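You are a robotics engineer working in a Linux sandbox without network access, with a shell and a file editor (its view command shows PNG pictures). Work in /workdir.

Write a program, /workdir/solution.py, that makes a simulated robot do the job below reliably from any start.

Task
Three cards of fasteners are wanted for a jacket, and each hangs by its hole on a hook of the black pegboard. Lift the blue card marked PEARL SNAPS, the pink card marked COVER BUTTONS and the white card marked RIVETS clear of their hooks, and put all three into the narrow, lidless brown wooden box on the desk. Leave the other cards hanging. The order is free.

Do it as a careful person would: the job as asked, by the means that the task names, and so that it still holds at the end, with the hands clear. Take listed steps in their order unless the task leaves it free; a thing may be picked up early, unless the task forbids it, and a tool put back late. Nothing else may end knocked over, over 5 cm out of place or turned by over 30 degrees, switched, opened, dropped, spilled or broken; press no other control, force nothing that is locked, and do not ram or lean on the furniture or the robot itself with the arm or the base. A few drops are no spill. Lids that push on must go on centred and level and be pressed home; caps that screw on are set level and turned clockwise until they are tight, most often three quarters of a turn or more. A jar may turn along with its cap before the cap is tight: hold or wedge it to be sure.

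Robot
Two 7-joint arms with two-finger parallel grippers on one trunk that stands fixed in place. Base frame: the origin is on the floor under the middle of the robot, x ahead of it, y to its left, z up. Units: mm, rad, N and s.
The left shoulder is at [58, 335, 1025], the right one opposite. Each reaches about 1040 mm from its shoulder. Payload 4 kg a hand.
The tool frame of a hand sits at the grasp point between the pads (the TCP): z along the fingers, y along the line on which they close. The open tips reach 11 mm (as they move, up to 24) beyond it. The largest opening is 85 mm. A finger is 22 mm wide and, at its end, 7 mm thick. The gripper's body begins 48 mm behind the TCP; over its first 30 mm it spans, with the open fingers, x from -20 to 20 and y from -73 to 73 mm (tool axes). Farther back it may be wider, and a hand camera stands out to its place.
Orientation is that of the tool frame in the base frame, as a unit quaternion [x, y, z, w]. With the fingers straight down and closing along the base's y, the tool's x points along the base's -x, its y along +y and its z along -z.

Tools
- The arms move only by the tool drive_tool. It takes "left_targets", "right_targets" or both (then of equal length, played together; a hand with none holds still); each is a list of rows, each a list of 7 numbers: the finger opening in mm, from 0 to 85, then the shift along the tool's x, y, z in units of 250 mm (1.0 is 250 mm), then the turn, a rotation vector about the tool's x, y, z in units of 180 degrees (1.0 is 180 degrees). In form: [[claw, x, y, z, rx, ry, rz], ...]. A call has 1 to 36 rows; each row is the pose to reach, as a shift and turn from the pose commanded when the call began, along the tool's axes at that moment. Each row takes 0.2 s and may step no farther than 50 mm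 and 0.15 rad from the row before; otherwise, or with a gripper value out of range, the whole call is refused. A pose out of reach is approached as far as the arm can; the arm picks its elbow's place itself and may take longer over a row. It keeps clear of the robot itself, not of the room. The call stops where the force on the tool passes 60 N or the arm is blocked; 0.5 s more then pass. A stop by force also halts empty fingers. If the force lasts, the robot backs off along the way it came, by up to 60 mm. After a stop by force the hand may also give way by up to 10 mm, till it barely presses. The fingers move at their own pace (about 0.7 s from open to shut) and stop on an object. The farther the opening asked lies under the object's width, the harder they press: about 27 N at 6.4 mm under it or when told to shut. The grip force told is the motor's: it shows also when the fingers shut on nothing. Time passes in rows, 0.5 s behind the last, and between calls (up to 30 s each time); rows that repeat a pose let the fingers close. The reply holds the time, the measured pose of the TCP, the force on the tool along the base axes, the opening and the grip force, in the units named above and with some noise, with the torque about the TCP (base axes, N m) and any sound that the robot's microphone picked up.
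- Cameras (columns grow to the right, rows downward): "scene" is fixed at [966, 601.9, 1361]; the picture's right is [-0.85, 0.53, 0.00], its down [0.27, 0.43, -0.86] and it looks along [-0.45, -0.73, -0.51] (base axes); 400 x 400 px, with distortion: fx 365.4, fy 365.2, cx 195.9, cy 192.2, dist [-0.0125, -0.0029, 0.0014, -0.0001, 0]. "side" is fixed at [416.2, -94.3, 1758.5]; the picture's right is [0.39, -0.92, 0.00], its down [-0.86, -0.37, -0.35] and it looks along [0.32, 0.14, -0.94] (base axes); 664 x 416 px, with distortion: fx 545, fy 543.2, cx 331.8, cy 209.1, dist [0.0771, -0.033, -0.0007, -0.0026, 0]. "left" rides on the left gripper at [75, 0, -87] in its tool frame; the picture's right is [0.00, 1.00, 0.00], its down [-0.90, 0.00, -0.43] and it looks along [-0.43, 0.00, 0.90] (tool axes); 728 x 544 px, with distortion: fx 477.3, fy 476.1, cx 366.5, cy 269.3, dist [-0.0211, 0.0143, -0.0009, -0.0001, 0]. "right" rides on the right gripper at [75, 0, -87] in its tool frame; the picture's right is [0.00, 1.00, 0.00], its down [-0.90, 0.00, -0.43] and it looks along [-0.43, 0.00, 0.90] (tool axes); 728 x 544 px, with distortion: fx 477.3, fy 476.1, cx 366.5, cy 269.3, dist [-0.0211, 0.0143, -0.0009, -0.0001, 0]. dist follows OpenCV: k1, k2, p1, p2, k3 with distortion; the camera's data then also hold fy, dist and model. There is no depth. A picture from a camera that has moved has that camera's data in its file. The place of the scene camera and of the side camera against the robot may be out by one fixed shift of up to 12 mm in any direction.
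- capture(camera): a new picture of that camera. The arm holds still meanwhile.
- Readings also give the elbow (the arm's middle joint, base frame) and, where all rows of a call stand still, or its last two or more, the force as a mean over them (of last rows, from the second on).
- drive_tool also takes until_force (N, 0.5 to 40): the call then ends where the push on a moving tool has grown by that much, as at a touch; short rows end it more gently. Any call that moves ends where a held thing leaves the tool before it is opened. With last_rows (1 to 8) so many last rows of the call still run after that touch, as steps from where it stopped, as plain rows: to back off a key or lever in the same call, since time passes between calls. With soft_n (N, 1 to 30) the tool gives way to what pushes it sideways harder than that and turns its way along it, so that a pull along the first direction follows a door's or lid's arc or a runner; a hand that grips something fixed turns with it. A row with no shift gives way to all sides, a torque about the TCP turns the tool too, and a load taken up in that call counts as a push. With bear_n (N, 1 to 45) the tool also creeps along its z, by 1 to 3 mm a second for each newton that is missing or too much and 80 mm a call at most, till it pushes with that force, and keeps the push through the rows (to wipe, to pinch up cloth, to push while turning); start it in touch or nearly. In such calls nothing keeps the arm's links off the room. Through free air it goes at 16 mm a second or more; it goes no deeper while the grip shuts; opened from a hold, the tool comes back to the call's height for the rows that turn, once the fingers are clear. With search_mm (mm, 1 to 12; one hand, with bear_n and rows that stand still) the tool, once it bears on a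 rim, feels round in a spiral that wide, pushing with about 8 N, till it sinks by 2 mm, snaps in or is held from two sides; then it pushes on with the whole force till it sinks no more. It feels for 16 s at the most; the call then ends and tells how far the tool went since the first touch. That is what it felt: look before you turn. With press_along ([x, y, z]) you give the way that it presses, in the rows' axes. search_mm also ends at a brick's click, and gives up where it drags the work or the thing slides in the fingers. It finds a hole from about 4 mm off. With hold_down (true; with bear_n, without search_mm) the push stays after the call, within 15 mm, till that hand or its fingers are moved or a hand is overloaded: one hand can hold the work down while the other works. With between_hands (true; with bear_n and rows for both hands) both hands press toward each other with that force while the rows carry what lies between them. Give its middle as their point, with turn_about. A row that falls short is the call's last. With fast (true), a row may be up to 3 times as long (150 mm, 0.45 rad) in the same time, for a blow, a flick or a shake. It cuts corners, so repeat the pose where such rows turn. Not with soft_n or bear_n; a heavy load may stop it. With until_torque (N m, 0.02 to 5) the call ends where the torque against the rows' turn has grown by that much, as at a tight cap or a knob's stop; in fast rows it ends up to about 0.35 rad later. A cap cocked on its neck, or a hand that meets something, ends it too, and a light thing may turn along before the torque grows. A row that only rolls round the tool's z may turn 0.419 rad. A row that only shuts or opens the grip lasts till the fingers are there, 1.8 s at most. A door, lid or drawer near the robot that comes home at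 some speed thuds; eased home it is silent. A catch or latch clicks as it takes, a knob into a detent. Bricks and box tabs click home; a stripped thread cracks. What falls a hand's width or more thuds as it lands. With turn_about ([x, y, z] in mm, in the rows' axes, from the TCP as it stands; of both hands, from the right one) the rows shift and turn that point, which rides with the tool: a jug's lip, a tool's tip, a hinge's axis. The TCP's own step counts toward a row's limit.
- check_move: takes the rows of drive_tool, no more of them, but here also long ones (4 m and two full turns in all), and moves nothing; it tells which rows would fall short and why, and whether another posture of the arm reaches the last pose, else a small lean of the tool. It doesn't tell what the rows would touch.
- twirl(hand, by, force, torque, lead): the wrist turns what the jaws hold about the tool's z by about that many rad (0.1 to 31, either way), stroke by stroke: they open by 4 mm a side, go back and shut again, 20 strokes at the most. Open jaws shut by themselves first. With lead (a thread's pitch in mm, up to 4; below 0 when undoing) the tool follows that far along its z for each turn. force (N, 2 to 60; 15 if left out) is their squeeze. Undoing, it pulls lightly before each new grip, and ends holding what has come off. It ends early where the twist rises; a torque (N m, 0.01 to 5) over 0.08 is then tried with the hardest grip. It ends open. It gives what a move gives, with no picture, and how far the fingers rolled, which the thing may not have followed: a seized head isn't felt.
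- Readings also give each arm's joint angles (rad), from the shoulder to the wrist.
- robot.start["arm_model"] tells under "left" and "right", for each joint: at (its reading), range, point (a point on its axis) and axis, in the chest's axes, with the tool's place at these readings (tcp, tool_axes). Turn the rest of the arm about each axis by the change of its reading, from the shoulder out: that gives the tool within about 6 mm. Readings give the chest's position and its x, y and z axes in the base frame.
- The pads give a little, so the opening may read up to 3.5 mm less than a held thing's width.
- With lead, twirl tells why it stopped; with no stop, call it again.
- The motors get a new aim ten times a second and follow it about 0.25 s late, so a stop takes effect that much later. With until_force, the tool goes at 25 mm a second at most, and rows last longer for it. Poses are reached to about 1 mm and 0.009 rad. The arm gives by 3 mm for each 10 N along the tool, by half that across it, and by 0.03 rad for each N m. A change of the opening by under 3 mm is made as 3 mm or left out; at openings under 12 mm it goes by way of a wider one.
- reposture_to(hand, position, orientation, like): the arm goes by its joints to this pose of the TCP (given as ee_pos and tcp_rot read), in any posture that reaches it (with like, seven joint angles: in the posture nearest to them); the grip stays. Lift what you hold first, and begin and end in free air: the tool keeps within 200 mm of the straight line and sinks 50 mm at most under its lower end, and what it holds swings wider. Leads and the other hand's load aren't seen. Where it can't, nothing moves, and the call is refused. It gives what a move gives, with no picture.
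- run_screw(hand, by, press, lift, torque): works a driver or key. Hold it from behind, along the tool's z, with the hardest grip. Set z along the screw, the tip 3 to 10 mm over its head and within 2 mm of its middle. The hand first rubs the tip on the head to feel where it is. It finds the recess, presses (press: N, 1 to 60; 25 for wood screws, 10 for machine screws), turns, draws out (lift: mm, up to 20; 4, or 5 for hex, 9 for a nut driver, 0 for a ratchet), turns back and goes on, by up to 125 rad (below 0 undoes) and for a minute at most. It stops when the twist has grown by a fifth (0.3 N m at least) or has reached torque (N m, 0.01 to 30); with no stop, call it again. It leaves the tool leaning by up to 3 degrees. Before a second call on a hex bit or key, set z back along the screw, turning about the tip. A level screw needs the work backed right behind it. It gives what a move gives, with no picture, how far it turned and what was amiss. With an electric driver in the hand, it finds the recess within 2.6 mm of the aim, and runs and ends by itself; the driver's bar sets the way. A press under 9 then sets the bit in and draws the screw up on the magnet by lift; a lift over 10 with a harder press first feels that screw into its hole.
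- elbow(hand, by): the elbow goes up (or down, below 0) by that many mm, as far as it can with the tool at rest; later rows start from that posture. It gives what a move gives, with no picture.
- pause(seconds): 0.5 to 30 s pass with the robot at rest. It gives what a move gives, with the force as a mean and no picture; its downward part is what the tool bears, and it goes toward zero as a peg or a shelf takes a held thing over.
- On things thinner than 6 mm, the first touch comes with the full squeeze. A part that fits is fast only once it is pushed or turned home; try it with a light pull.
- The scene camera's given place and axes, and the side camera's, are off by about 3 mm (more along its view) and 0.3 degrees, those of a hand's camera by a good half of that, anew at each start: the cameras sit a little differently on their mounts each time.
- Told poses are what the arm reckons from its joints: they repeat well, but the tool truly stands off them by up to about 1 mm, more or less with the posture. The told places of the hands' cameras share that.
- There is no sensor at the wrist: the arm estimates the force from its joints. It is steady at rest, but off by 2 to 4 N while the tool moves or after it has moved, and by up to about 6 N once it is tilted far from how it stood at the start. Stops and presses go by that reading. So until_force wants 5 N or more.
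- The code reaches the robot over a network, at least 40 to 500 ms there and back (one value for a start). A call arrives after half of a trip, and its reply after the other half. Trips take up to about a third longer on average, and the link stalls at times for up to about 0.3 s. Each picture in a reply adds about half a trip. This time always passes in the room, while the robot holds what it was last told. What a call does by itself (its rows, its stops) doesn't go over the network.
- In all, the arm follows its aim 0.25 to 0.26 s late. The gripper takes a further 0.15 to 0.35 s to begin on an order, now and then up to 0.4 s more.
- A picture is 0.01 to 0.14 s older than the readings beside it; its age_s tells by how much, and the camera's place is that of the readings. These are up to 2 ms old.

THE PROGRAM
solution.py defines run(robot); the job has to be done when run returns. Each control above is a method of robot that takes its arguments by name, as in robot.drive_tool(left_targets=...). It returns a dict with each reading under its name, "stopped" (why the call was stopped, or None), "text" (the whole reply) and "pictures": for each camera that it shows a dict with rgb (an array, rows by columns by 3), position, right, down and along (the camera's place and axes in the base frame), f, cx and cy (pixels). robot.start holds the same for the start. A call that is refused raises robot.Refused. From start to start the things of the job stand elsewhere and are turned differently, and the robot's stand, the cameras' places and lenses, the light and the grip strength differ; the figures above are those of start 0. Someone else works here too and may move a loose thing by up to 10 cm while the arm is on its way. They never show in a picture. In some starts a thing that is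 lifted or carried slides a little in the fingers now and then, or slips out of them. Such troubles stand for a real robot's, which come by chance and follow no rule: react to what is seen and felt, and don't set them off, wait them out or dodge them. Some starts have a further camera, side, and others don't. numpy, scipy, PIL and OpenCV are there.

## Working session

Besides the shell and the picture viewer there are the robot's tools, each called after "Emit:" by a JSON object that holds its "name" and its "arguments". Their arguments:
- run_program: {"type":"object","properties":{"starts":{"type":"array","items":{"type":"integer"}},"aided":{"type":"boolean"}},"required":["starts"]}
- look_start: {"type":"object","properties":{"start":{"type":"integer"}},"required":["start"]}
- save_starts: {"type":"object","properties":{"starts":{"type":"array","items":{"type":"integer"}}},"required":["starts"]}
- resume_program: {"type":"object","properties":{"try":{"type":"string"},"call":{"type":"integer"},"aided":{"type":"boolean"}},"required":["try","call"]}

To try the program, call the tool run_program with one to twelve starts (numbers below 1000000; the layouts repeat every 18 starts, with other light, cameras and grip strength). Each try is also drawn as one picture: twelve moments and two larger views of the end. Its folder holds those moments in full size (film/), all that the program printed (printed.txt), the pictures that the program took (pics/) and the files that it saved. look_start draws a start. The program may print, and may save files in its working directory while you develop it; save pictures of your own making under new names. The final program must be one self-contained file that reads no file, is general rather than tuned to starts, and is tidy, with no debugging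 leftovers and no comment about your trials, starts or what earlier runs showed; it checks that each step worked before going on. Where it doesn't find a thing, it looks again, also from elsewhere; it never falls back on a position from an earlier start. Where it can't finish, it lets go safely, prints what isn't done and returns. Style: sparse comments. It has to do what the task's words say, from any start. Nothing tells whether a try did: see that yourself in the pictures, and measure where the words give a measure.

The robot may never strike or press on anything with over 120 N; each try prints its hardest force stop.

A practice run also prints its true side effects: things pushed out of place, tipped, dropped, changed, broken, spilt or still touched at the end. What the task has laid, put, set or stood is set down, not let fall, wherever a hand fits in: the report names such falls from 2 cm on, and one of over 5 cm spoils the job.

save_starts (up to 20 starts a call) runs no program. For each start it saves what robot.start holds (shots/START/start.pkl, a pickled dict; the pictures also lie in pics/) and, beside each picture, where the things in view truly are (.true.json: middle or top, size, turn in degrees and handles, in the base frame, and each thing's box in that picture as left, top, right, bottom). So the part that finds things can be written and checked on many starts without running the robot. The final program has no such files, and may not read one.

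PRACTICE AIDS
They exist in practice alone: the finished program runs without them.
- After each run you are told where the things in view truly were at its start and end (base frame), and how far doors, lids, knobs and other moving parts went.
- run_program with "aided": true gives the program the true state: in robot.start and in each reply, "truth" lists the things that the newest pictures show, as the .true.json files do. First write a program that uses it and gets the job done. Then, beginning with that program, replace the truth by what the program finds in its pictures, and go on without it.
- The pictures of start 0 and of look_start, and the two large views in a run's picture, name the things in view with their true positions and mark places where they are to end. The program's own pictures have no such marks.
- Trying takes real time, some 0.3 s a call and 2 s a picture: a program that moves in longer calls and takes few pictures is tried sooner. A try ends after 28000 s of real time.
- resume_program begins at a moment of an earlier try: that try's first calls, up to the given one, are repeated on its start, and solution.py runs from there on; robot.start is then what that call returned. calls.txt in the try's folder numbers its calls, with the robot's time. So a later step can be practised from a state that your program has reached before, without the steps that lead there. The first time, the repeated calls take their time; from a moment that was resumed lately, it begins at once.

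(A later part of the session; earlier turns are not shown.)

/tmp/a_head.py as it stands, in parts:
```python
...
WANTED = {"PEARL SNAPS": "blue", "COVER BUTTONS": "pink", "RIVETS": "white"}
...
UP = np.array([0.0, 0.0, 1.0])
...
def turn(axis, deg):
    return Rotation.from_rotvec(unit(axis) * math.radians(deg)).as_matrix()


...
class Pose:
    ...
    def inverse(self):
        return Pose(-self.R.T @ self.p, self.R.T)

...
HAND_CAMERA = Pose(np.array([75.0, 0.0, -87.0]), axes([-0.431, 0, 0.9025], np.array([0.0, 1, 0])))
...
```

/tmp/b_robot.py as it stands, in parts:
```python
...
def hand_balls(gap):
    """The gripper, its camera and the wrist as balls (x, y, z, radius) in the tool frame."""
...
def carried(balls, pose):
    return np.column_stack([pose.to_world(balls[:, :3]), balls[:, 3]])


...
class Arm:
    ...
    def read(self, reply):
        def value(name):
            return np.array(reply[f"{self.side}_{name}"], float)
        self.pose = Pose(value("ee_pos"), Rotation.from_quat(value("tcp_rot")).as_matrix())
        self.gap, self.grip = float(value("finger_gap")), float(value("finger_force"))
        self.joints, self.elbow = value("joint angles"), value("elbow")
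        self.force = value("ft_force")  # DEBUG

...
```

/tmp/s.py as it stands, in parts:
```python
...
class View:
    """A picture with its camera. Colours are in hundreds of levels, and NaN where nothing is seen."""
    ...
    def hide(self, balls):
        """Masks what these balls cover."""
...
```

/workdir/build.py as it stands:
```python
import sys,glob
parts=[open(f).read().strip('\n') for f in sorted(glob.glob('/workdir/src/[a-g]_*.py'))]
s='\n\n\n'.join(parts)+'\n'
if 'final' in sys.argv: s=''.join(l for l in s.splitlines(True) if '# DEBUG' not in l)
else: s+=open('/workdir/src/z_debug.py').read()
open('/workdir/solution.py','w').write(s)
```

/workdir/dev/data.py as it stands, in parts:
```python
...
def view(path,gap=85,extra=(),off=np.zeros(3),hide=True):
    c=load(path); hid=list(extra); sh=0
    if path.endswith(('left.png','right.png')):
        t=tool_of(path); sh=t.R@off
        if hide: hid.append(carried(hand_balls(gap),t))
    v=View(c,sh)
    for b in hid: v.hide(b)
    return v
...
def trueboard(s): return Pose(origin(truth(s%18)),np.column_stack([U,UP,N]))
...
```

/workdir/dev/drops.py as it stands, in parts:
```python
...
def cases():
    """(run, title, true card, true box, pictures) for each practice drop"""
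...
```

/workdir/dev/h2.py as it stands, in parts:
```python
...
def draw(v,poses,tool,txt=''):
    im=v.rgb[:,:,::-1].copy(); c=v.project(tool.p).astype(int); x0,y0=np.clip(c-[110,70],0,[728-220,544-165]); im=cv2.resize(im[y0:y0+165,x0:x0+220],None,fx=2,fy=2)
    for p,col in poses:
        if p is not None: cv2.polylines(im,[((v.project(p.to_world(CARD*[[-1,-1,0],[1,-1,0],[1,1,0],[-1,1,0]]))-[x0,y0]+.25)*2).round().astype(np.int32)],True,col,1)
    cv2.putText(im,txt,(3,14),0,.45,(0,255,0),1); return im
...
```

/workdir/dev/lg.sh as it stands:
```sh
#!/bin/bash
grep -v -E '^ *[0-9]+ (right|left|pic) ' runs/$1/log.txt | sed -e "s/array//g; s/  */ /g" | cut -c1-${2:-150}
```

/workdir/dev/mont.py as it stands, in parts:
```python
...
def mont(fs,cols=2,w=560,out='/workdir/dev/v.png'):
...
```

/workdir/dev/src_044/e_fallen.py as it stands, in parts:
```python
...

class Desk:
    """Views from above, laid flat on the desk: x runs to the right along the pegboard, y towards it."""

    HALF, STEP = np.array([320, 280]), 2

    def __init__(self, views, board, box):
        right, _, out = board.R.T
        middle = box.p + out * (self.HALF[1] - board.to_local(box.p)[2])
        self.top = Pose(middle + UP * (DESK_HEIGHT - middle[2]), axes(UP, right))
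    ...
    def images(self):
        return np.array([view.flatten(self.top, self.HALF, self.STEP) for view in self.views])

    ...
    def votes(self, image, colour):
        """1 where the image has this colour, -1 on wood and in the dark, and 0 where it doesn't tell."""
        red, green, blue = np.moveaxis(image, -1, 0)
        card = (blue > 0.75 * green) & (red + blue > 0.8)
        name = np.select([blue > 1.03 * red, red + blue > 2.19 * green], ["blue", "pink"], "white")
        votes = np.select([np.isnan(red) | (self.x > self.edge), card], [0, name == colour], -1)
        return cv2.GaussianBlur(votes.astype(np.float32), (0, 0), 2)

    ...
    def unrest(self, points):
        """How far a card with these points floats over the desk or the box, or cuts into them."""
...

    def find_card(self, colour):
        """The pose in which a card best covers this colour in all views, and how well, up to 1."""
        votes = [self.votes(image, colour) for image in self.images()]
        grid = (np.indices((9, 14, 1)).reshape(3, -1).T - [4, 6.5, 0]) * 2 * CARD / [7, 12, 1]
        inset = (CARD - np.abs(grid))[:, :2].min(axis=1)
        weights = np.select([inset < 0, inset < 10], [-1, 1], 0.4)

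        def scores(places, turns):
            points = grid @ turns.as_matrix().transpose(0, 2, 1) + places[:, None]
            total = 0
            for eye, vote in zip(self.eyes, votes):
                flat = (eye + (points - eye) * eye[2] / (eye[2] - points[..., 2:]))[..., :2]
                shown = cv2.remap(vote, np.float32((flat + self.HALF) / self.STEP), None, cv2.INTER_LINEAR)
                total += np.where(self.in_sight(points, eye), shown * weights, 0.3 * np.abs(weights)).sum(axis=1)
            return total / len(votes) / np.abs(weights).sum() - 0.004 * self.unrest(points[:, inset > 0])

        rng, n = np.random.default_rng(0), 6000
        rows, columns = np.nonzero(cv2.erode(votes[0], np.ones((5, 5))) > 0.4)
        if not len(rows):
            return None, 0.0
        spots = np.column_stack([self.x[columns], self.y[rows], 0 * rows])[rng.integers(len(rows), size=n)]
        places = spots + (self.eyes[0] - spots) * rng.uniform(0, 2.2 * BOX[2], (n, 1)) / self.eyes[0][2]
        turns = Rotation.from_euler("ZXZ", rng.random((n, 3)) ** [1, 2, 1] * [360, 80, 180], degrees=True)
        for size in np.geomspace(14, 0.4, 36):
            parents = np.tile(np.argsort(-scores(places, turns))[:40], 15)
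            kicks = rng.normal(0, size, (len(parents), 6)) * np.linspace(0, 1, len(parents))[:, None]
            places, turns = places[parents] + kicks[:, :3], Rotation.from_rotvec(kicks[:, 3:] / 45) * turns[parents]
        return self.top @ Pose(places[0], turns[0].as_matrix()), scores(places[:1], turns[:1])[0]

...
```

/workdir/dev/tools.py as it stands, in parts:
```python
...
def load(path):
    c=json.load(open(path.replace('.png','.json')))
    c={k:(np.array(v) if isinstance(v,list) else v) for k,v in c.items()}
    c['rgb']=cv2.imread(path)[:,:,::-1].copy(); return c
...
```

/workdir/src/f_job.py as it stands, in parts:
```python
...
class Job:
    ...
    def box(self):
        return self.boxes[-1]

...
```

Emit:
{"name": "run_program", "arguments": {"starts": [5006,5010,5003], "aided": true}}

```text
start 5006: the program ran to its end; ended at 364 s after 211 calls; force stops 0; side effects: none; picture: runs/046_start5006/film.png
truly, at the start (base frame, mm): notions card middle [713.0, -360.0, 1011.0], turned -135.0 degrees; carved oak box middle [826.0, -74.0, 793.0], turned 49.0 degrees; notions card middle [806.0, -255.0, 1011.0], turned -135.0 degrees; notions card middle [900.0, -150.0, 1012.0], turned -135.0 degrees; notions card middle [416.0, -657.0, 1011.0], turned -135.0 degrees; notions card middle [510.0, -552.0, 1011.0], turned -135.0 degrees; sewing box lid middle [552.0, 255.0, 872.0], turned to -0.0 degrees (shut 0.0, open 100.0); sewing machine handwheel middle [664.0, 282.0, 950.0], turned to 0.0 degrees (shut 0.0, open 360.0); notions card middle [411.0, -651.0, 851.0], turned -135.0 degrees; paint bottle middle [588.0, -467.0, 1189.0], turned -124.0 degrees; sunflower sewing box middle [552.0, 255.0, 810.0], turned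 135.0 degrees; notions card middle [504.0, -546.0, 852.0], turned -135.0 degrees; notions card middle [603.0, -447.0, 1012.0], turned -135.0 degrees; paint bottle middle [619.0, -436.0, 1195.0], turned -131.0 degrees; sewing machine stitch dial middle [656.0, 398.0, 860.0], turned to 0.0 degrees (shut 0.0, open 120.0); paint bottle middle [651.0, -404.0, 1187.0], turned -125.0 degrees
truly, at the end (base frame, mm): notions card middle [828.0, -72.0, 785.0], turned 138.0 degrees; carved oak box middle [826.0, -74.0, 793.0], turned 48.0 degrees; notions card middle [827.0, -74.0, 789.0], turned 138.0 degrees; notions card middle [827.0, -73.0, 792.0], turned 138.0 degrees; paint bottle middle [807.0, -248.0, 1183.0], turned -139.0 degrees; paint bottle middle [839.0, -216.0, 1183.0], turned -122.0 degrees; paint bottle middle [870.0, -185.0, 1183.0], turned -154.0 degrees; paint bottle middle [775.0, -280.0, 1186.0], turned -143.0 degrees; paint bottle middle [743.0, -312.0, 1186.0], turned -131.0 degrees; sewing machine handwheel middle [664.0, 282.0, 950.0], turned to 0.0 degrees (shut 0.0, open 360.0); paint bottle middle [711.0, -344.0, 1179.0], turned -118.0 degrees; notions card middle [1010.0, -63.0, 1011.0], turned -135.0 degrees; paint bottle middle [651.0, -404.0, 1187.0], turned -125.0 degrees; sewing box lid middle [552.0, 255.0, 872.0], turned to -0.0 degrees (shut 0.0, open 100.0); notions card middle [603.0, -447.0, 1012.0], turned -135.0 degrees; sewing machine stitch dial middle [656.0, 398.0, 860.0], turned to 0.0 degrees (shut 0.0, open 120.0)
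truly, parts that move: sewing box lid turns from 0 (shut) to 100 (open) degrees: -0 at the start, -0 to -0 on the way, -0 at the end; sewing machine handwheel turns from 0 (shut) to 360 (open) degrees: 0 at the start, 0 to 0 on the way, 0 at the end; sewing machine stitch dial turns from 0 (shut) to 120 (open) degrees: 0 at the start, 0 to 0 on the way, 0 at the end
All three cards are in the box.

start 5010: the program ran to its end; ended at 384 s after 199 calls; force stops 0; side effects: none; picture: runs/046_start5010/film.png
truly, at the start (base frame, mm): notions card middle [678.0, -324.0, 1011.0], turned -135.0 degrees; carved oak box middle [739.0, -32.0, 793.0], turned 131.0 degrees; notions card middle [771.0, -220.0, 1011.0], turned -135.0 degrees; notions card middle [864.0, -115.0, 1012.0], turned -135.0 degrees; notions card middle [381.0, -621.0, 1011.0], turned -135.0 degrees; notions card middle [474.0, -517.0, 1011.0], turned -135.0 degrees; sewing box lid middle [516.0, 290.0, 872.0], turned to -0.0 degrees (shut 0.0, open 100.0); sewing machine handwheel middle [629.0, 318.0, 950.0], turned to 0.0 degrees (shut 0.0, open 360.0); notions card middle [375.0, -616.0, 851.0], turned -135.0 degrees; paint bottle middle [552.0, -432.0, 1189.0], turned -124.0 degrees; sunflower sewing box middle [516.0, 290.0, 810.0], turned 135.0 degrees; notions card middle [468.0, -511.0, 852.0], turned -135.0 degrees; notions card middle [567.0, -412.0, 1012.0], turned -135.0 degrees; paint bottle middle [584.0, -400.0, 1195.0], turned -131.0 degrees; paint bottle middle [616.0, -368.0, 1187.0], turned -125.0 degrees; sewing machine stitch dial middle [621.0, 433.0, 860.0], turned to 0.0 degrees (shut 0.0, open 120.0)
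truly, at the end (base frame, mm): notions card middle [739.0, -23.0, 785.0], turned -138.0 degrees; carved oak box middle [743.0, -27.0, 793.0], turned 132.0 degrees; notions card middle [739.0, -23.0, 789.0], turned -138.0 degrees; notions card middle [711.0, -17.0, 823.0], turned -98.0 degrees; paint bottle middle [771.0, -213.0, 1183.0], turned -139.0 degrees; paint bottle middle [740.0, -245.0, 1186.0], turned -143.0 degrees; paint bottle middle [803.0, -181.0, 1183.0], turned -122.0 degrees; sewing machine handwheel middle [629.0, 318.0, 950.0], turned to 0.0 degrees (shut 0.0, open 360.0); paint bottle middle [708.0, -276.0, 1186.0], turned -131.0 degrees; paint bottle middle [835.0, -149.0, 1183.0], turned -154.0 degrees; paint bottle middle [676.0, -308.0, 1179.0], turned -118.0 degrees; sewing box lid middle [516.0, 290.0, 872.0], turned to -0.0 degrees (shut 0.0, open 100.0); paint bottle middle [616.0, -368.0, 1187.0], turned -125.0 degrees; notions card middle [567.0, -412.0, 1012.0], turned -135.0 degrees; notions card middle [975.0, -27.0, 1011.0], turned -135.0 degrees; paint bottle middle [584.0, -400.0, 1195.0], turned -131.0 degrees
truly, parts that move: sewing box lid turns from 0 (shut) to 100 (open) degrees: -0 at the start, -0 to -0 on the way, -0 at the end; sewing machine handwheel turns from 0 (shut) to 360 (open) degrees: 0 at the start, 0 to 0 on the way, 0 at the end; sewing machine stitch dial turns from 0 (shut) to 120 (open) degrees: 0 at the start, 0 to 0 on the way, 0 at the end; sewing machine power switch slides from 0 (shut) to 20 (open) mm: 0 at the start, 0 to 0 on the way, 0 at the end
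All three cards are in the box.

start 5003: the program ran to its end; ended at 318 s after 192 calls; force stops 0; side effects: none; picture: runs/046_start5003/film.png
truly, at the start (base frame, mm): notions card middle [607.0, -324.0, 1011.0], turned -135.0 degrees; carved oak box middle [723.0, -35.0, 793.0], turned 112.0 degrees; notions card middle [700.0, -220.0, 1011.0], turned -135.0 degrees; notions card middle [794.0, -115.0, 1012.0], turned -135.0 degrees; sewing machine handwheel middle [558.0, 318.0, 950.0], turned to 0.0 degrees (shut 0.0, open 360.0); sewing box lid middle [445.0, 290.0, 872.0], turned to -0.0 degrees (shut 0.0, open 100.0); notions card middle [310.0, -621.0, 1011.0], turned -135.0 degrees; paint bottle middle [482.0, -432.0, 1189.0], turned -124.0 degrees; notions card middle [403.0, -517.0, 1011.0], turned -135.0 degrees; sunflower sewing box middle [445.0, 290.0, 810.0], turned 135.0 degrees; sewing machine stitch dial middle [550.0, 433.0, 860.0], turned to 0.0 degrees (shut 0.0, open 120.0); paint bottle middle [513.0, -400.0, 1195.0], turned -131.0 degrees; sewing machine power switch middle [535.0, 433.0, 790.0], slid to 0.0 (shut 0.0, open 20.0); paint bottle middle [545.0, -368.0, 1187.0], turned -125.0 degrees; notions card middle [497.0, -412.0, 1012.0], turned -135.0 degrees; sewing machine middle [704.0, 463.0, 898.0], turned -135.0 degrees
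truly, at the end (base frame, mm): notions card middle [724.0, -30.0, 785.0], turned -159.0 degrees; carved oak box middle [725.0, -35.0, 793.0], turned 111.0 degrees; notions card middle [716.0, -62.0, 820.0], turned 155.0 degrees; notions card middle [696.0, -18.0, 824.0], turned -102.0 degrees; paint bottle middle [701.0, -213.0, 1183.0], turned -139.0 degrees; paint bottle middle [733.0, -181.0, 1183.0], turned -122.0 degrees; paint bottle middle [764.0, -149.0, 1183.0], turned -154.0 degrees; paint bottle middle [669.0, -245.0, 1186.0], turned -143.0 degrees; sewing machine handwheel middle [558.0, 318.0, 950.0], turned to 0.0 degrees (shut 0.0, open 360.0); paint bottle middle [637.0, -276.0, 1186.0], turned -131.0 degrees; paint bottle middle [605.0, -308.0, 1179.0], turned -118.0 degrees; notions card middle [904.0, -27.0, 1011.0], turned -135.0 degrees; paint bottle middle [545.0, -368.0, 1187.0], turned -125.0 degrees; sewing box lid middle [445.0, 290.0, 872.0], turned to -0.0 degrees (shut 0.0, open 100.0); notions card middle [497.0, -412.0, 1012.0], turned -135.0 degrees; notions card middle [898.0, -22.0, 851.0], turned -135.0 degrees
truly, parts that move: sewing machine handwheel turns from 0 (shut) to 360 (open) degrees: 0 at the start, 0 to 0 on the way, 0 at the end; sewing box lid turns from 0 (shut) to 100 (open) degrees: -0 at the start, -0 to -0 on the way, -0 at the end; sewing machine stitch dial turns from 0 (shut) to 120 (open) degrees: 0 at the start, 0 to 0 on the way, 0 at the end; sewing machine power switch slides from 0 (shut) to 20 (open) mm: 0 at the start, 0 to 0 on the way, 0 at the end
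All three cards are in the box.
```

```bash
cd /workdir; for r in 5006 5010 5003; do dev/lg.sh 046_start$r 200 | grep -E "propped|regrip|fallen|laying|stopped|trouble|MOVED|held"; echo; done | cut -c1-190
```

```text
 5 propped 1.0 []
 9 held [-0. 0. 2.] [-26.82 0. 26.35] ('true', ([-25. , -0.17, 26.11]))
 9 laying Laying(way=-1, side=1, lean_deg=32, tilt_deg=-33, along=np.float64(-20.06244927048391)) 321.7
 10 held [-0. 0. 4.] [-17.28 0. 30.77] ('true', ([-24.69, 0.19, 30.46]))
 11 propped 1.0 [([828.0, -71.0, 785.0], [768.0, 803.0])]
 13 held [-0. 0. 4.] [-29.88 -0. 26.28] ('true', ([-28.02, 0.67, 25.28]))
 13 laying Laying(way=-1, side=1, lean_deg=26, tilt_deg=-33, along=np.float64(-28.06244927048391)) 336.54
 13 held same [-29.88 -0. 26.28] ('true', ([-31.7 , 0.62, 27.41]))
 15 propped 0.84 [([828.0, -71.0, 785.0], [768.0, 803.0]), ([825.0, -45.0, 820.0], [772.0, 868.0])]
 17 fallen 3 0.56 [-163.22 -245.08 170.44] [ 0.37 -0.48 0.79] ('err', ([-1.48, -2.71, 0.79]), 773, 862, [772.0, 868.0])
 18 regrip [38.23 37.95 0. ] [-0.85 -0.53 0. ] 94 414.0
 19 held same [11.93 0. 52.54] ('true', ([13.87, 0.33, 53.02]))
 19 laying Laying(way=-1, side=1, lean_deg=20, tilt_deg=0, along=0) 64.72
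 20 held [0. 0. 2.] [18.45 0. 55.95] ('true', ([17.7 , 0.25, 56.81]))
 21 propped 1.0 [([829.0, -72.0, 785.0], [768.0, 803.0]), ([827.0, -74.0, 789.0], [771.0, 806.0])]
 23 held [0. 0. 2.] [-30.28 0. 24.35] ('true', ([-28.38, -0.15, 23.78]))
 23 laying Laying(way=-1, side=1, lean_deg=32, tilt_deg=-33, along=np.float64(-34.06244927048391)) 344.03
 24 held [0. 0. 6.] [-22.9 0. 31.65] ('true', ([-29.93, -0.12, 31.04]))
 25 propped 0.78 [([829.0, -72.0, 785.0], [768.0, 803.0]), ([827.0, -74.0, 789.0], [771.0, 806.0]), ([830.0, -41.0, 823.0], [775.0, 870.0])]
 28 fallen 3 0.58 [ -31.48 -243.17 169.43] [ 0.32 -0.51 0.8 ] ('err', ([-2.45, -3.7 , 0.82]), 774, 864, [775.0, 870.0])
 29 regrip [38.23 37.95 0. ] [-0.85 -0.53 0. ] 94 412.0
 30 held same [11.93 0. 52.54] ('true', ([13.53, 1.16, 51.85]))
 30 laying Laying(way=-1, side=1, lean_deg=20, tilt_deg=0, along=0) 71.76
 31 held [0. 0. 2.] [20.32 0. 54.72] ('true', ([18.98, 0.86, 55.22]))
 32 propped 1.0 [([828.0, -72.0, 785.0], [768.0, 803.0]), ([827.0, -74.0, 789.0], [771.0, 806.0]), ([827.0, -73.0, 792.0], [775.0, 810.0])]

 8 propped 1.0 []
 13 held [-0. 0. -4.] [-34.13 -0. 29.88] ('true', ([-33.09, 0.77, 27.02]))
 13 laying Laying(way=1, side=1, lean_deg=26, tilt_deg=-33, along=np.float64(20.06244927048391)) 290.4
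 13 held [ 0. -0. 6.] [-26.35 -0. 33.55] ('true', ([-31.11, -1.16, 30.65]))
 14 propped 0.88 [([716.0, -31.0, 817.0], [768.0, 867.0])]
 17 fallen 3 0.68 [-234.52 -244.55 207.6 ] [0.54 0.33 0.77] ('err', ([-0.63, -2.15, -0.77]), 769, 861, [768.0, 867.0])
 18 regrip [38.23 57.95 0. ] [-0.85 -0.53 0. ] 62 412.0
 19 TRUE BOX MOVED [739. -32. 793.5] [741. -31. 793.5] 3.89
 19 held same [28.89 0. 63.13] ('true', ([26.97, -0.88, 62.58]))
 19 laying Laying(way=1, side=1, lean_deg=20, tilt_deg=-7, along=0) 46.67
 20 held same [28.89 0. 63.13] ('true', ([27.29, -0.33, 62. ]))
 21 propped 1.0 [([737.0, -26.0, 785.0], [768.0, 803.0])]
 24 held [-0. 0. 2.] [-29.91 0. 25.72] ('true', ([-30.16, 1.24, 23.72]))
 24 laying Laying(way=-1, side=1, lean_deg=26, tilt_deg=33, along=np.float64(28.062449270483924)) 295.37
 24 held [-0. 0. 4.] [-31.58 0. 32.7 ] ('true', ([-29.21, 0.45, 27.47]))
 26 propped 0.88 [([737.0, -26.0, 785.0], [768.0, 803.0]), ([736.0, -56.0, 819.0], [772.0, 866.0])]
 28 fallen 3 0.45 [ -93.76 -242.25 174.67] [0.38 0.46 0.8 ] ('err', ([-1.46, -1.53, -1.06]), 774, 861, [772.0, 866.0])
 29 regrip [38.23 57.95 0. ] [-0.85 -0.53 0. ] 64 412.0
 30 TRUE BOX MOVED [741. -31. 793.5] [743. -27. 793.5] 7.79
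 30 held [0. 0. 2.] [29.07 0. 65.55] ('true', ([31.37, 0.16, 64.21]))
 31 laying Laying(way=1, side=1, lean_deg=20, tilt_deg=-7, along=0) 55.7
 32 held [ 0. 0. -4.] [32.16 0. 73.84] ('true', ([28.3 , -0.61, 67.1 ]))
 33 propped 1.0 [([739.0, -23.0, 785.0], [768.0, 803.0])]
 34 laying Laying(way=1, side=1, lean_deg=20, tilt_deg=0, along=0) 53.46
 34 held [ 0. 0. -2.] [29.57 0. 74.92] ('true', ([26.31, -0.39, 68.36]))
 35 propped 1.0 [([739.0, -23.0, 785.0], [768.0, 803.0]), ([739.0, -23.0, 789.0], [771.0, 806.0])]
 37 held [0. 0. 6.] [-27.15 0. 28.18] ('true', ([-27.74, 1.76, 25.14]))
 37 laying Laying(way=1, side=1, lean_deg=26, tilt_deg=-33, along=np.float64(34.06244927048385)) 312.12
 38 held same [-27.15 0. 28.18] ('true', ([-27.65, -0.33, 26.03]))
 39 propped 0.82 [([739.0, -23.0, 785.0], [768.0, 803.0]), ([739.0, -23.0, 789.0], [771.0, 806.0]), ([711.0, -17.0, 823.0], [775.0, 871.0])]
 42 fallen 3 0.4 [ 32.73 -277.62 196.44] [-0.23 -0.15 0.96] ('err', ([11.32, -2.56, -1.47]), 769, 796, [768.0, 803.0])
 42 regrip None None 68 412.0
 43 propped 0.81 [([739.0, -23.0, 785.0], [768.0, 803.0]), ([739.0, -23.0, 789.0], [771.0, 806.0]), ([711.0, -17.0, 823.0], [775.0, 871.0])]

 8 propped 1.0 []
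 12 held [-0. -0. -4.] [-31.33 -0. 29.44] ('true', ([-33.09, 0.13, 27.67]))
 12 laying Laying(way=1, side=1, lean_deg=32, tilt_deg=-33, along=np.float64(20.062449270483924)) 303.97
 12 held same [-31.33 -0. 29.44] ('true', ([-32.67, -0.5 , 27.26]))
 13 propped 0.88 [([701.0, -28.0, 817.0], [768.0, 866.0])]
 16 fallen 3 0.65 [-275.61 -244.59 166.76] [0.61 0.14 0.78] ('err', ([-0.22, -1.54, 0.03]), 770, 861, [768.0, 866.0])
 17 regrip [38.23 57.95 0. ] [-0.85 -0.53 0. ] 96 402.0
 18 TRUE BOX MOVED [723. -35. 793.5] [725. -35. 793.5] 3.66
 18 held same [28.89 0. 63.13] ('true', ([29.71, -1.41, 63.2 ]))
 19 propped 1.0 []
 19 laying Laying(way=1, side=1, lean_deg=20, tilt_deg=-7, along=0) 52.21
 20 held same [28.89 0. 63.13] ('true', ([30.19, -0.85, 62.97]))
 21 propped 1.0 [([724.0, -30.0, 785.0], [768.0, 803.0])]
 23 held [-0. -0. 2.] [-26.82 -0. 26.35] ('true', ([-29.94, 0.67, 24.19]))
 23 laying Laying(way=-1, side=1, lean_deg=26, tilt_deg=33, along=np.float64(28.062449270483924)) 315.68
 23 held same [-26.82 -0. 26.35] ('true', ([-28.33, 0.79, 24.13]))
 24 propped 0.85 [([724.0, -30.0, 785.0], [768.0, 803.0]), ([716.0, -63.0, 820.0], [772.0, 869.0])]
 27 fallen 3 0.43 [-138.17 -281.72 155.89] [-0.18 -0.05 0.98] ('err', ([12.75, -6.29, 4.96]), 770, 787, [768.0, 803.0])
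 27 regrip None None 96 404.0
 29 propped 0.85 [([724.0, -30.0, 785.0], [768.0, 803.0]), ([716.0, -63.0, 820.0], [772.0, 869.0])]
 31 held [ 0. -0. 2.] [-28.05 0. 24.49] ('true', ([-29.65, 1.18, 22.17]))
 31 laying Laying(way=1, side=1, lean_deg=32, tilt_deg=-33, along=np.float64(34.062449270483924)) 373.64
 31 held same [-28.05 0. 24.49] ('true', ([-29.63, -0.79, 22.66]))
 36 propped 0.7 [([724.0, -30.0, 785.0], [768.0, 803.0]), ([716.0, -62.0, 820.0], [772.0, 869.0]), ([696.0, -18.0, 824.0], [775.0, 873.0])]
 39 fallen 3 0.33 [ 1.06 -242.93 183.91] [0.62 0.16 0.77] ('err', ([ 1.24, -6.17, 3.95]), 770, 865, [775.0, 873.0])
 42 fallen 3 0.38 [-152.58 -245.08 442.6 ] [0.52 0.64 0.56] ('err', ([-152.4 , -8.32, 262.64]), 758, 873, [775.0, 873.0])
 43 propped 0.69 [([724.0, -30.0, 785.0], [768.0, 803.0]), ([716.0, -62.0, 820.0], [772.0, 869.0]), ([696.0, -18.0, 824.0], [775.0, 873.0])]
```

```bash
cd /workdir; python3 - <<'E'
def sub(f,a,b):
    s=open(f).read(); assert s.count(a)==1,(f,a,s.count(a)); open(f,'w').write(s.replace(a,b))
f='src/e_fallen.py'
sub(f,'''    def find_card(self, colour):
        """The pose in which a card best covers this colour in all views, and how well, up to 1."""''',
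'''    def find_card(self, colour, height=0.0):
        """The pose in which a card that reaches this high best covers this colour in all views, and how well."""''')
sub(f,'''            return total / len(votes) / np.abs(weights).sum() - 0.004 * self.unrest(points[:, inset > 0])
''','''            short = np.maximum(height - points[..., 2].max(axis=1), 0)
            return total / len(votes) / np.abs(weights).sum() - 0.004 * (self.unrest(points[:, inset > 0]) + short)
''')
E
python3 build.py; cat > dev/h8.py <<'E'
from h2 import *
import glob,json,re
from tools import U,N
from mont import mont
ims=[]
for r in (5006,5010,5003):
    d=f'/workdir/runs/046_start{r}/'; R=sorted(glob.glob(d+'pics/*_right.png'))[1:]; T=[json.loads(l) for l in open(d+'truth.jsonl')]; n=k=0; c=-1
    for l in open(d+'log.txt'):
        if ' pic [' in l: k+=1
        if " pic ['right']" in l: n+=1
        if ' survey ' in l: bp=np.array(re.findall(r'\] \[(.*?)\]',l)[0].split(),float)
        if ' pinch ' in l: c+=1
        if ' fallen ' in l:
            t=T[k-1]['truth']; b=[x for x in t if x['name']=='carved oak box'][0]; box=Pose(np.array(b['centre'])+[0,0,.5],turn(UP,b['yaw']))
            cs=[x for x in t if x['name']=='notions card' and np.linalg.norm(x['centre']-box.p)<100]; tc=max(cs,key=lambda x:x['centre'][2])
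            vs=[]
            for f in R[n-3:n]:
                v=View(load(f)); vs.append(v.hide(carried(hand_balls(85),v.eye@HAND_CAMERA.inverse())))
            desk=Desk(vs,Pose(bp,np.column_stack([U,UP,N])),box); col=('blue','pink','white')[c]; out=[]
            for h in (0,90):
                card,s=desk.find_card(col,h); out.append('%.2f %s'%(s,card.p-tc['centre']))
            print(r,col,*out,flush=True)
            im=draw(vs[0],[(card,(0,255,0))],Pose(box.p+40*UP,box.R),f'{r} {col}'); ims.append(im)
            vt=desk.votes(desk.images()[0],col); x,y=((desk.box.p[:2]+desk.HALF)/2).astype(int); vt=vt[max(0,y-75):y+75,x-100:x+100][::-1]
            ims.append(cv2.cvtColor(((vt+1)*127).astype(np.uint8),cv2.COLOR_GRAY2BGR))
mont(ims,6,280)
E
cd dev; python3 h8.py
```

```text
5006 pink 0.56 [ 1.5  0.4 -2.7] 0.56 [ 1.5  0.4 -2.8]
5006 white 0.57 [ 2.4  1.2 -3.8] 0.57 [ 2.6  1.  -3.8]
5010 blue 0.67 [-0.3  0.1 -1.6] 0.67 [-0.3 -0.  -1.3]
5010 pink 0.45 [ 0.3  0.1 -0.8] 0.45 [ 0.2  0.1 -0.4]
5010 white 0.41 [ 20.3 -12.8 -40.5] 0.30 [15.8 -8.9 -2.3]
5003 blue 0.65 [-1.1  1.9 -1.8] 0.65 [-1.   1.8 -1.9]
5003 pink 0.44 [ -2.8  29.7 -41.6] 0.39 [ 2.   2.6 -7.7]
5003 white 0.32 [-3.5  4.5 -6.9] 0.32 [-3.5  4.5 -6.9]
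5003 white 0.37 [-90.3 285.4  -8. ] 0.37 [-82.8 293.5  -8.6]
```

View /workdir/dev/v.png

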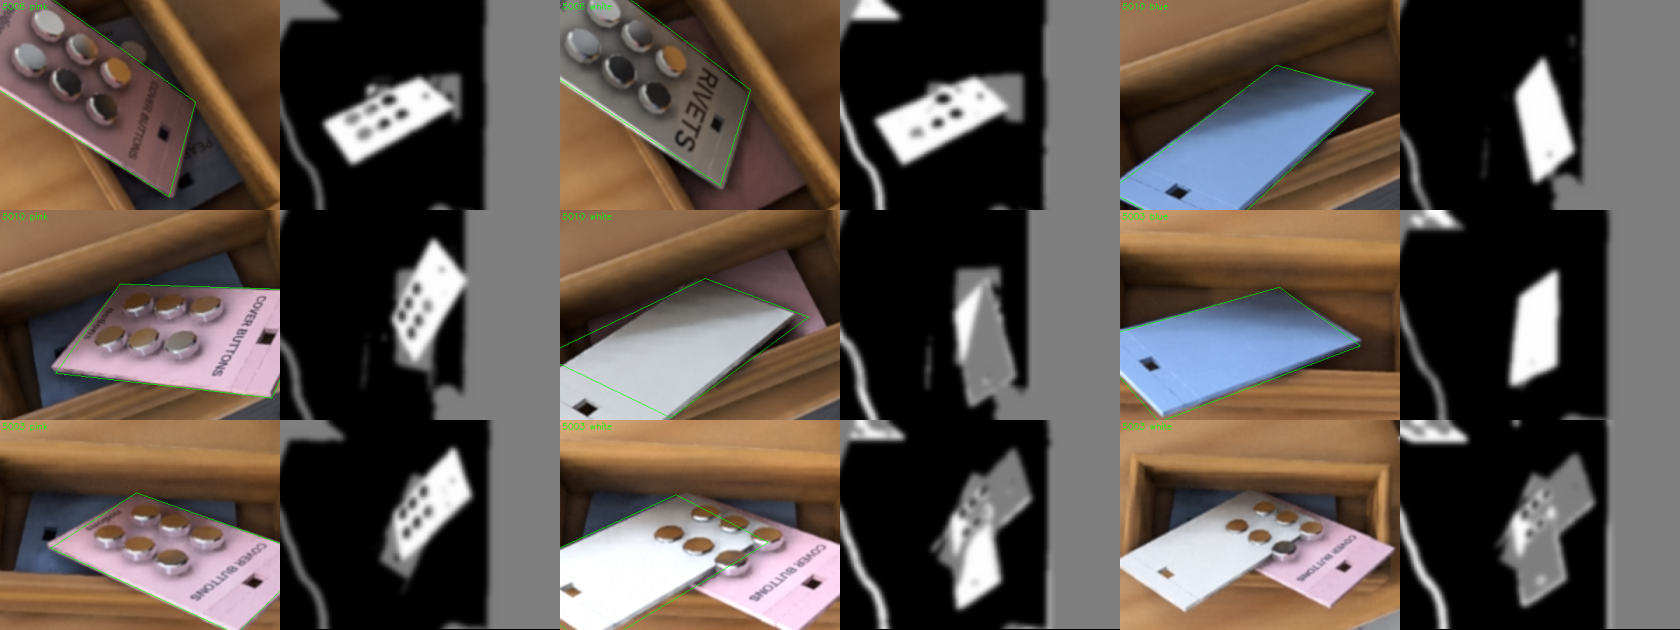

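```bash
cd /workdir; python3 - <<'E'
def sub(f,a,b):
    s=open(f).read(); assert s.count(a)==1,(f,a,s.count(a)); open(f,'w').write(s.replace(a,b))
f='src/e_fallen.py'
sub(f,'''        name = np.select([blue > 1.03 * red, red + blue > 2.19 * green], ["blue", "pink"], "white")
        votes = np.select([np.isnan(red) | (self.x > self.edge), card], [0, name == colour], -1)
''','''        bluish, pinkish = blue > 1.03 * red, red + blue > 2.19 * green
        fits = {"blue": bluish, "pink": pinkish & ~bluish, "white": ~pinkish & (blue < 1.15 * red)}[colour]
        votes = np.select([np.isnan(red) | (self.x > self.edge), card], [0, fits], -1)
''')
E
python3 build.py; cd dev; python3 h8.py; head -40 drops.py; grep -l "find_card(" *.py | tr '\n' ' '
```

```text
5006 pink 0.56 [ 1.5  0.4 -2.7] 0.56 [ 1.5  0.4 -2.8]
5006 white 0.58 [ 2.5  1.4 -3.7] 0.58 [ 2.6  1.1 -3.7]
5010 blue 0.67 [-0.3  0.1 -1.6] 0.67 [-0.3 -0.  -1.3]
5010 pink 0.45 [ 0.3  0.1 -0.8] 0.45 [ 0.2  0.1 -0.4]
5010 white 0.59 [-0.2  0.9 -2.3] 0.59 [-0.8  0.4  0.1]
5003 blue 0.65 [-1.1  1.9 -1.8] 0.65 [-1.   1.8 -1.9]
5003 pink 0.44 [ -2.8  29.7 -41.6] 0.39 [ 2.   2.6 -7.7]
5003 white 0.57 [-5.8  5.1 -6.4] 0.57 [-6.3  5.5 -6.3]
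5003 white 0.47 [ 2.   0.7 17.5] 0.58 [-6.2  4.9 -6.5]
from data import *
def cases():
    """(run, title, true card, true box, pictures) for each practice drop"""
    for run in sorted(glob.glob('/workdir/runs/02[45]_*')):
        s=int(run.split('start')[1]); fs=pics(run.split('/')[-1]); T=[json.loads(l) for l in open(run+'/truth.jsonl')]
        assert len(fs)==len(T)
        side=''.join(f.split('_')[-1][0] for f in fs); known=[]; k=0
        ends=[m.end() for m in re.finditer('lrlr(?=rr|$)',side)]
        for title,e in zip(WANTED,ends[-3:]):
            cs=[t for t in T[e-1]['truth']+T[e-2]['truth']+T[e-3]['truth'] if t['name']=='notions card' and t['centre'][2]<845]
            new=[t for t in cs if all(np.linalg.norm(np.array(t['centre'])-q)>3 for q in known)]
            if not new: continue
            known.append(np.array(new[0]['centre']))
            b=[t for t in T[e-1]['truth'] if 'oak' in t['name']][0]
            yield s,title,new[0],Pose(np.array(b['centre'])+[0,0,.5],turn(UP,b['yaw'])),fs[e-4:e]
if __name__=='__main__':
  for s,title,t,box,fs in cases():
    o=[]
    for f in fs[:2]:
        v=view(f); c=np.nanmedian(v.flatten(Pose(np.array(t['centre']),np.eye(3)),(14,14),2).reshape(-1,3),axis=0)
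        w=np.nanmedian(v.flatten(Pose(trueboard(s).to_world([-480,760,250]),np.eye(3)),(50,50),5).reshape(-1,3),axis=0)
        o+=[f'{c[0]/c[1]:.2f} {c[2]/c[1]:.2f} {c[1]:.2f} (wood {w[0]/w[1]:.2f} {w[2]/w[1]:.2f} {w[1]:.2f})']
    print(s,WANTED[title].ljust(5),t['centre'][2],' | '.join(o))
e17.py h8.py sol_dbg.py solution_031.py solution_041.py 
```

```bash
cd /workdir; python3 - <<'E'
def sub(f,a,b):
    s=open(f).read(); assert s.count(a)==1,(f,a,s.count(a)); open(f,'w').write(s.replace(a,b))
f='src/e_fallen.py'
sub(f,'''    def find_card(self, colour, height=0.0):
        """The pose in which a card that reaches this high best covers this colour in all views, and how well."""''','''    def find_card(self, colour):
        """The pose in which a card best covers this colour in all views, and how well, up to 1."""''')
sub(f,'''            short = np.maximum(height - points[..., 2].max(axis=1), 0)
            return total / len(votes) / np.abs(weights).sum() - 0.004 * (self.unrest(points[:, inset > 0]) + short)
''','''            return total / len(votes) / np.abs(weights).sum() - 0.004 * self.unrest(points[:, inset > 0])
''')
E
python3 build.py; cd dev; cat e17.py; cat data.py | head -30
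```

```text
from drops import *
import drops
ims=[]
for s,title,t,box,fs in cases():
    vs=[view(f) for f in (fs[1],fs[3])]; Bd=trueboard(s); t0=time.time()
    if np.linalg.norm(vs[0].eye.p-vs[1].eye.p)<90: vs[1]=view(fs[0])
    d=Desk(vs,Bd,box); card,sc=d.find_card(WANTED[title]); dt=time.time()-t0
    im=vs[0].rgb[:,:,::-1].copy()
    if card is not None:
        b=d.blocks(card); cs=card.to_world(CARD*[[-1,-1,0],[1,-1,0],[1,1,0],[-1,1,0]])
        print(s,WANTED[title],'base',round(np.linalg.norm(vs[0].eye.p-vs[1].eye.p)),'sc %.2f'%sc,'err',card.p-t['centre'],'z',round(cs[:,2].min()),round(cs[:,2].max()),t['foot_top_z'],'edge',round(Bd.to_local(d.top.to_world([d.edge,0,0]))[0]),'end',round(Bd.to_local(b[1][0].p)[2]-b[1][1][1]),'%.1f s'%dt)
        cv2.polylines(im,[vs[0].project(cs).round().astype(np.int32)],True,(0,255,0),2)
    else: print(s,title,None)
    cv2.putText(im,f'{s} {WANTED[title]}',(110,50),0,1,(0,255,0),2)
    ims.append(cv2.resize(im[20:420,100:628],None,fx=.6,fy=.6,interpolation=cv2.INTER_AREA))
ims+=[ims[0]*0]*(-len(ims)%5)
cv2.imwrite('v.png',np.vstack([np.hstack(ims[i:i+5]) for i in range(0,len(ims),5)]))
import sys,glob,json,pickle,re,time,numpy as np,cv2
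sys.path.insert(0,'/workdir/dev')
from tools import load
from boxes import truth,origin,B,U,N
from mont import mont
np.set_printoptions(precision=1,suppress=True,linewidth=200)
def trace(*a): print(*a)
for f in ['a_head','b_robot','c_see']+[g.split('/')[-1][:-3] for g in sorted(glob.glob('/workdir/src/[de]_*.py'))]:
    exec(compile(open(f'/workdir/src/{f}.py').read(),f,'exec'))
def eye_of(c): return Pose(np.array(c['position']),np.column_stack([c['right'],c['down'],c['along']]))
def told_mount(s,h):
    st=pickle.load(open(f'/workdir/shots/{s}/start.pkl','rb'))
    return Pose(np.array(st[h+'_ee_pos']),Rotation.from_quat(st[h+'_tcp_rot']).as_matrix()).inverse()@eye_of(st['pictures'][h])
def tool_of(path):
    s=int(re.search(r'(?:start|shots/)(\d+)/',path)[1]); h=path.split('_')[-1][:-4]
    return eye_of(load(path))@(told_mount(s,h) if glob.glob(f"/workdir/shots/{s}/start.pkl") else HAND_CAMERA).inverse()
def view(path,gap=85,extra=(),off=np.zeros(3),hide=True):
    c=load(path); hid=list(extra); sh=0
    if path.endswith(('left.png','right.png')):
        t=tool_of(path); sh=t.R@off
        if hide: hid.append(carried(hand_balls(gap),t))
    v=View(c,sh)
    for b in hid: v.hide(b)
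    return v
def pics(run): return [f for f in sorted(glob.glob(f'/workdir/runs/{run}/pics/*.png')) if '/000_' not in f]
def truebox(s):
    b=[t for t in truth(s%18) if t['name']=='carved oak box'][0]; return Pose(np.array(b['centre'])+[0,0,.5],turn(UP,b['yaw']))
def trueboard(s): return Pose(origin(truth(s%18)),np.column_stack([U,UP,N]))
LOOK=(0,1,2,7,9,10,13,17)
def show(a): return np.nan_to_num(a*100)[:,:,::-1].clip(0,255).astype(np.uint8)
```

```bash
cd /workdir/dev; cat > h9.py <<'E'
from drops import *
src=open('/workdir/dev/src_044/e_fallen.py').read().replace('class Desk','class Old'); exec(src)
for s,title,t,box,fs in cases():
    vs=[view(f) for f in (fs[1],fs[3])]; Bd=trueboard(s)
    if np.linalg.norm(vs[0].eye.p-vs[1].eye.p)<90: vs[1]=view(fs[0])
    o=[]
    for K in (Old,Desk):
        card,sc=K(vs,Bd,box).find_card(WANTED[title]); o.append('%.2f %s'%(sc,card and card.p-t['centre']))
    print(s,WANTED[title],t['centre'][2],' | '.join(o),flush=True)
E
python3 h9.py; cd ..; python3 build.py final; python3 dev/lint.py; python3 build.py; cd dev; python3 fake2.py q 0 1 2 3 4 5 6 7 8 > /tmp/a.txt & cd /workdir/dev; python3 fake2.py q 9 10 11 12 13 14 15 16 17 > /tmp/b.txt; wait; cat /tmp/a.txt /tmp/b.txt | cut -c1-200
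```

```text
500 blue 819.0 0.59 [-0.4  0.2 -0.7] | 0.59 [-0.4  0.2 -0.7]
500 pink 828.0 0.68 [0.5 3.9 2.7] | 0.68 [0.5 3.9 2.7]
500 white 831.0 0.57 [1.1 3.2 0.3] | 0.57 [1.1 3.2 0.2]
501 blue 799.0 0.82 [ 0.9 -0.2  3.5] | 0.82 [ 0.9 -0.2  3.5]
501 pink 795.0 0.67 [  29.5 -113.5    9.6] | 0.67 [  29.5 -113.5    9.6]
501 white 801.0 0.61 [-23.4   3.5   3.2] | 0.61 [-23.5   3.6   3.3]
502 blue 828.0 0.80 [ 3.1 -0.8  1.6] | 0.80 [ 3.1 -0.8  1.6]
502 pink 761.0 0.50 [10.8 -0.8 17. ] | 0.50 [10.8 -0.8 17. ]
502 white 764.0 0.56 [  9.4 -10.   24.3] | 0.56 [  9.2 -10.1  24.2]
505 blue 796.0 0.72 [ 3.9  1.1 -6.7] | 0.72 [ 3.9  1.1 -6.7]
505 pink 761.0 0.56 [19.3 21.6  6.5] | 0.56 [19.3 21.6  6.5]
505 white 764.0 0.72 [-123.2  -53.5   73.3] | 0.72 [-122.9  -53.8   73.5]
506 blue 761.0 0.85 [0.6 0.8 6.4] | 0.85 [0.6 0.8 6.4]
506 pink 785.0 0.73 [ 0.5 -1.6  9.5] | 0.73 [ 0.5 -1.6  9.5]
506 white 789.0 0.74 [-2.4  3.5  8.4] | 0.74 [-2.6  3.3  8.2]
511 pink 817.0 0.79 [ 1.  -0.6 -0.3] | 0.79 [ 1.  -0.6 -0.3]
511 white 761.0 0.85 [-0.3 -0.8  7. ] | 0.85 [-0.3 -0.8  7. ]
514 blue 761.0 0.84 [ 0.  -1.6  4.2] | 0.84 [ 0.  -1.6  4.2]
514 pink 766.0 0.74 [ 0.2 -3.1  4.3] | 0.74 [ 0.2 -3.1  4.3]
514 white 785.0 0.66 [-3.8 -1.6  8. ] | 0.66 [-3.8 -1.6  8. ]
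unused var finger_outline _eye
1416 lines False False
0  166 s 24 86 cpu 4 elb=171 sew=36 mach=87 board=8 tray=9 nb=7 j6=0.21 sw=[-0.2, 0.32] lim=(0.26, 4) j1=0.91 elbows=5 [(-1, -1, 20, 0, 0, 35)] ['ee cards are in the box.']
1  177 s 24 92 cpu 4 elb=153 sew=112 mach=90 board=8 tray=9 nb=7 j6=0.3 sw=[-0.08, 0.32] lim=(0.15, 4) j1=0.79 elbows=8 [(-1, -1, 20, 0, 0, 34)] ['ee cards are in the box.']
2  151 s 24 80 cpu 4 elb=159 sew=95 mach=101 board=8 tray=9 nb=7 j6=0.11 sw=[-0.06, 0.37] lim=(0.33, 4) j1=0.9 elbows=4 [(-1, 1, 20, 0, 0, 51)] ['ee cards are in the box.']
3  168 s 24 88 cpu 4 elb=173 sew=63 mach=100 board=8 tray=9 nb=7 j6=0.22 sw=[-0.11, 0.46] lim=(0.05, 5) j1=0.71 elbows=8 [(-1, -1, 20, 0, 0, 35)] ['ee cards are in the box.']
4  174 s 24 90 cpu 5 elb=158 sew=100 mach=35 board=8 tray=9 nb=7 j6=0.28 sw=[-0.1, 0.38] lim=(0.16, 4) j1=0.85 elbows=6 [(1, 1, 20, 0, 0, 41)] ['ee cards are in the box.']
5  167 s 24 86 cpu 5 elb=129 sew=101 mach=60 board=8 tray=9 nb=7 j6=0.29 sw=[-0.16, 0.36] lim=(0.09, 4) j1=0.86 elbows=8 [(1, 1, 20, 0, 0, 36)] ['ee cards are in the box.']
6  175 s 24 93 cpu 5 elb=156 sew=100 mach=82 board=8 tray=9 nb=7 j6=0.27 sw=[-0.07, 0.32] lim=(0.28, 4) j1=0.83 elbows=9 [(1, 1, 20, 0, 0, 35)] ['ee cards are in the box.']
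7  184 s 24 95 cpu 5 elb=136 sew=117 mach=88 board=8 tray=9 nb=7 j6=0.37 sw=[-0.17, 0.31] lim=(0.09, 4) j1=0.88 elbows=8 [(1, 1, 26, -7, 0, 58)] ['ee cards are in the box.']
8  169 s 24 88 cpu 4 elb=151 sew=25 mach=91 board=8 tray=9 nb=7 j6=0.3 sw=[-0.1, 0.32] lim=(0.11, 5) j1=0.84 elbows=4 [(1, 1, 20, 0, 0, 35)] ['ee cards are in the box.']
9  163 s 24 87 cpu 4 elb=180 sew=19 mach=74 board=8 tray=9 nb=7 j6=0.19 sw=[-0.02, 0.35] lim=(0.21, 4) j1=0.82 elbows=6 [(1, -1, 20, 0, 0, 39)] ['ee cards are in the box.']
10  148 s 24 78 cpu 4 elb=138 sew=116 mach=83 board=8 tray=9 nb=7 j6=0.27 sw=[-0.11, 0.33] lim=(0.16, 4) j1=0.88 elbows=2 [(-1, 1, 32, 7, 0, 102)] ['ee cards are in the box.']
11  171 s 24 90 cpu 5 elb=151 sew=102 mach=50 board=8 tray=9 nb=7 j6=0.3 sw=[-0.07, 0.35] lim=(0.16, 4) j1=0.91 elbows=9 [(-1, -1, 20, 0, 0, 35)] ['ee cards are in the box.']
12  153 s 24 80 cpu 4 elb=153 sew=112 mach=91 board=8 tray=9 nb=7 j6=0.29 sw=[-0.14, 0.31] lim=(0.16, 4) j1=0.87 elbows=5 [(1, -1, 20, 0, 0, 36)] ['ee cards are in the box.']
13  177 s 24 97 cpu 5 elb=153 sew=56 mach=99 board=8 tray=9 nb=7 j6=0.04 sw=[-0.34, 0.49] lim=(0.33, 4) j1=1.09 elbows=18 [(-1, 1, 20, 0, 0, 33)] ['ee cards are in the box.']
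14  179 s 24 93 cpu 4 elb=172 sew=64 mach=96 board=8 tray=9 nb=7 j6=0.22 sw=[-0.06, 0.31] lim=(0.21, 4) j1=0.92 elbows=9 [(-1, -1, 20, 0, 0, 34)] ['ee cards are in the box.']
15  154 s 24 80 cpu 4 elb=155 sew=104 mach=68 board=8 tray=9 nb=7 j6=0.29 sw=[-0.11, 0.31] lim=(0.16, 4) j1=0.86 elbows=5 [(1, -1, 20, 0, 0, 37)] ['ee cards are in the box.']
16  165 s 24 86 cpu 5 elb=164 sew=113 mach=67 board=8 tray=9 nb=7 j6=0.24 sw=[-0.01, 0.31] lim=(0.27, 4) j1=0.85 elbows=7 [(-1, -1, 20, 0, 0, 36)] ['ee cards are in the box.']
17  175 s 24 91 cpu 5 elb=136 sew=114 mach=81 board=8 tray=9 nb=7 j6=0.37 sw=[-0.15, 0.34] lim=(0.09, 4) j1=0.88 elbows=7 [(1, 1, 20, 0, 0, 34)] ['ee cards are in the box.']
```

```bash
cd /workdir; python3 build.py final; python3 dev/lint.py; grep -n -i -E "trace|debug|truth|open\(" solution.py; python3 -c "import ast;ast.parse(open('solution.py').read())"; cp solution.py dev/solution_047.py; rm -rf dev/src_047; cp -r src dev/src_047
```

```text
unused var finger_outline _eye
1416 lines False False
```

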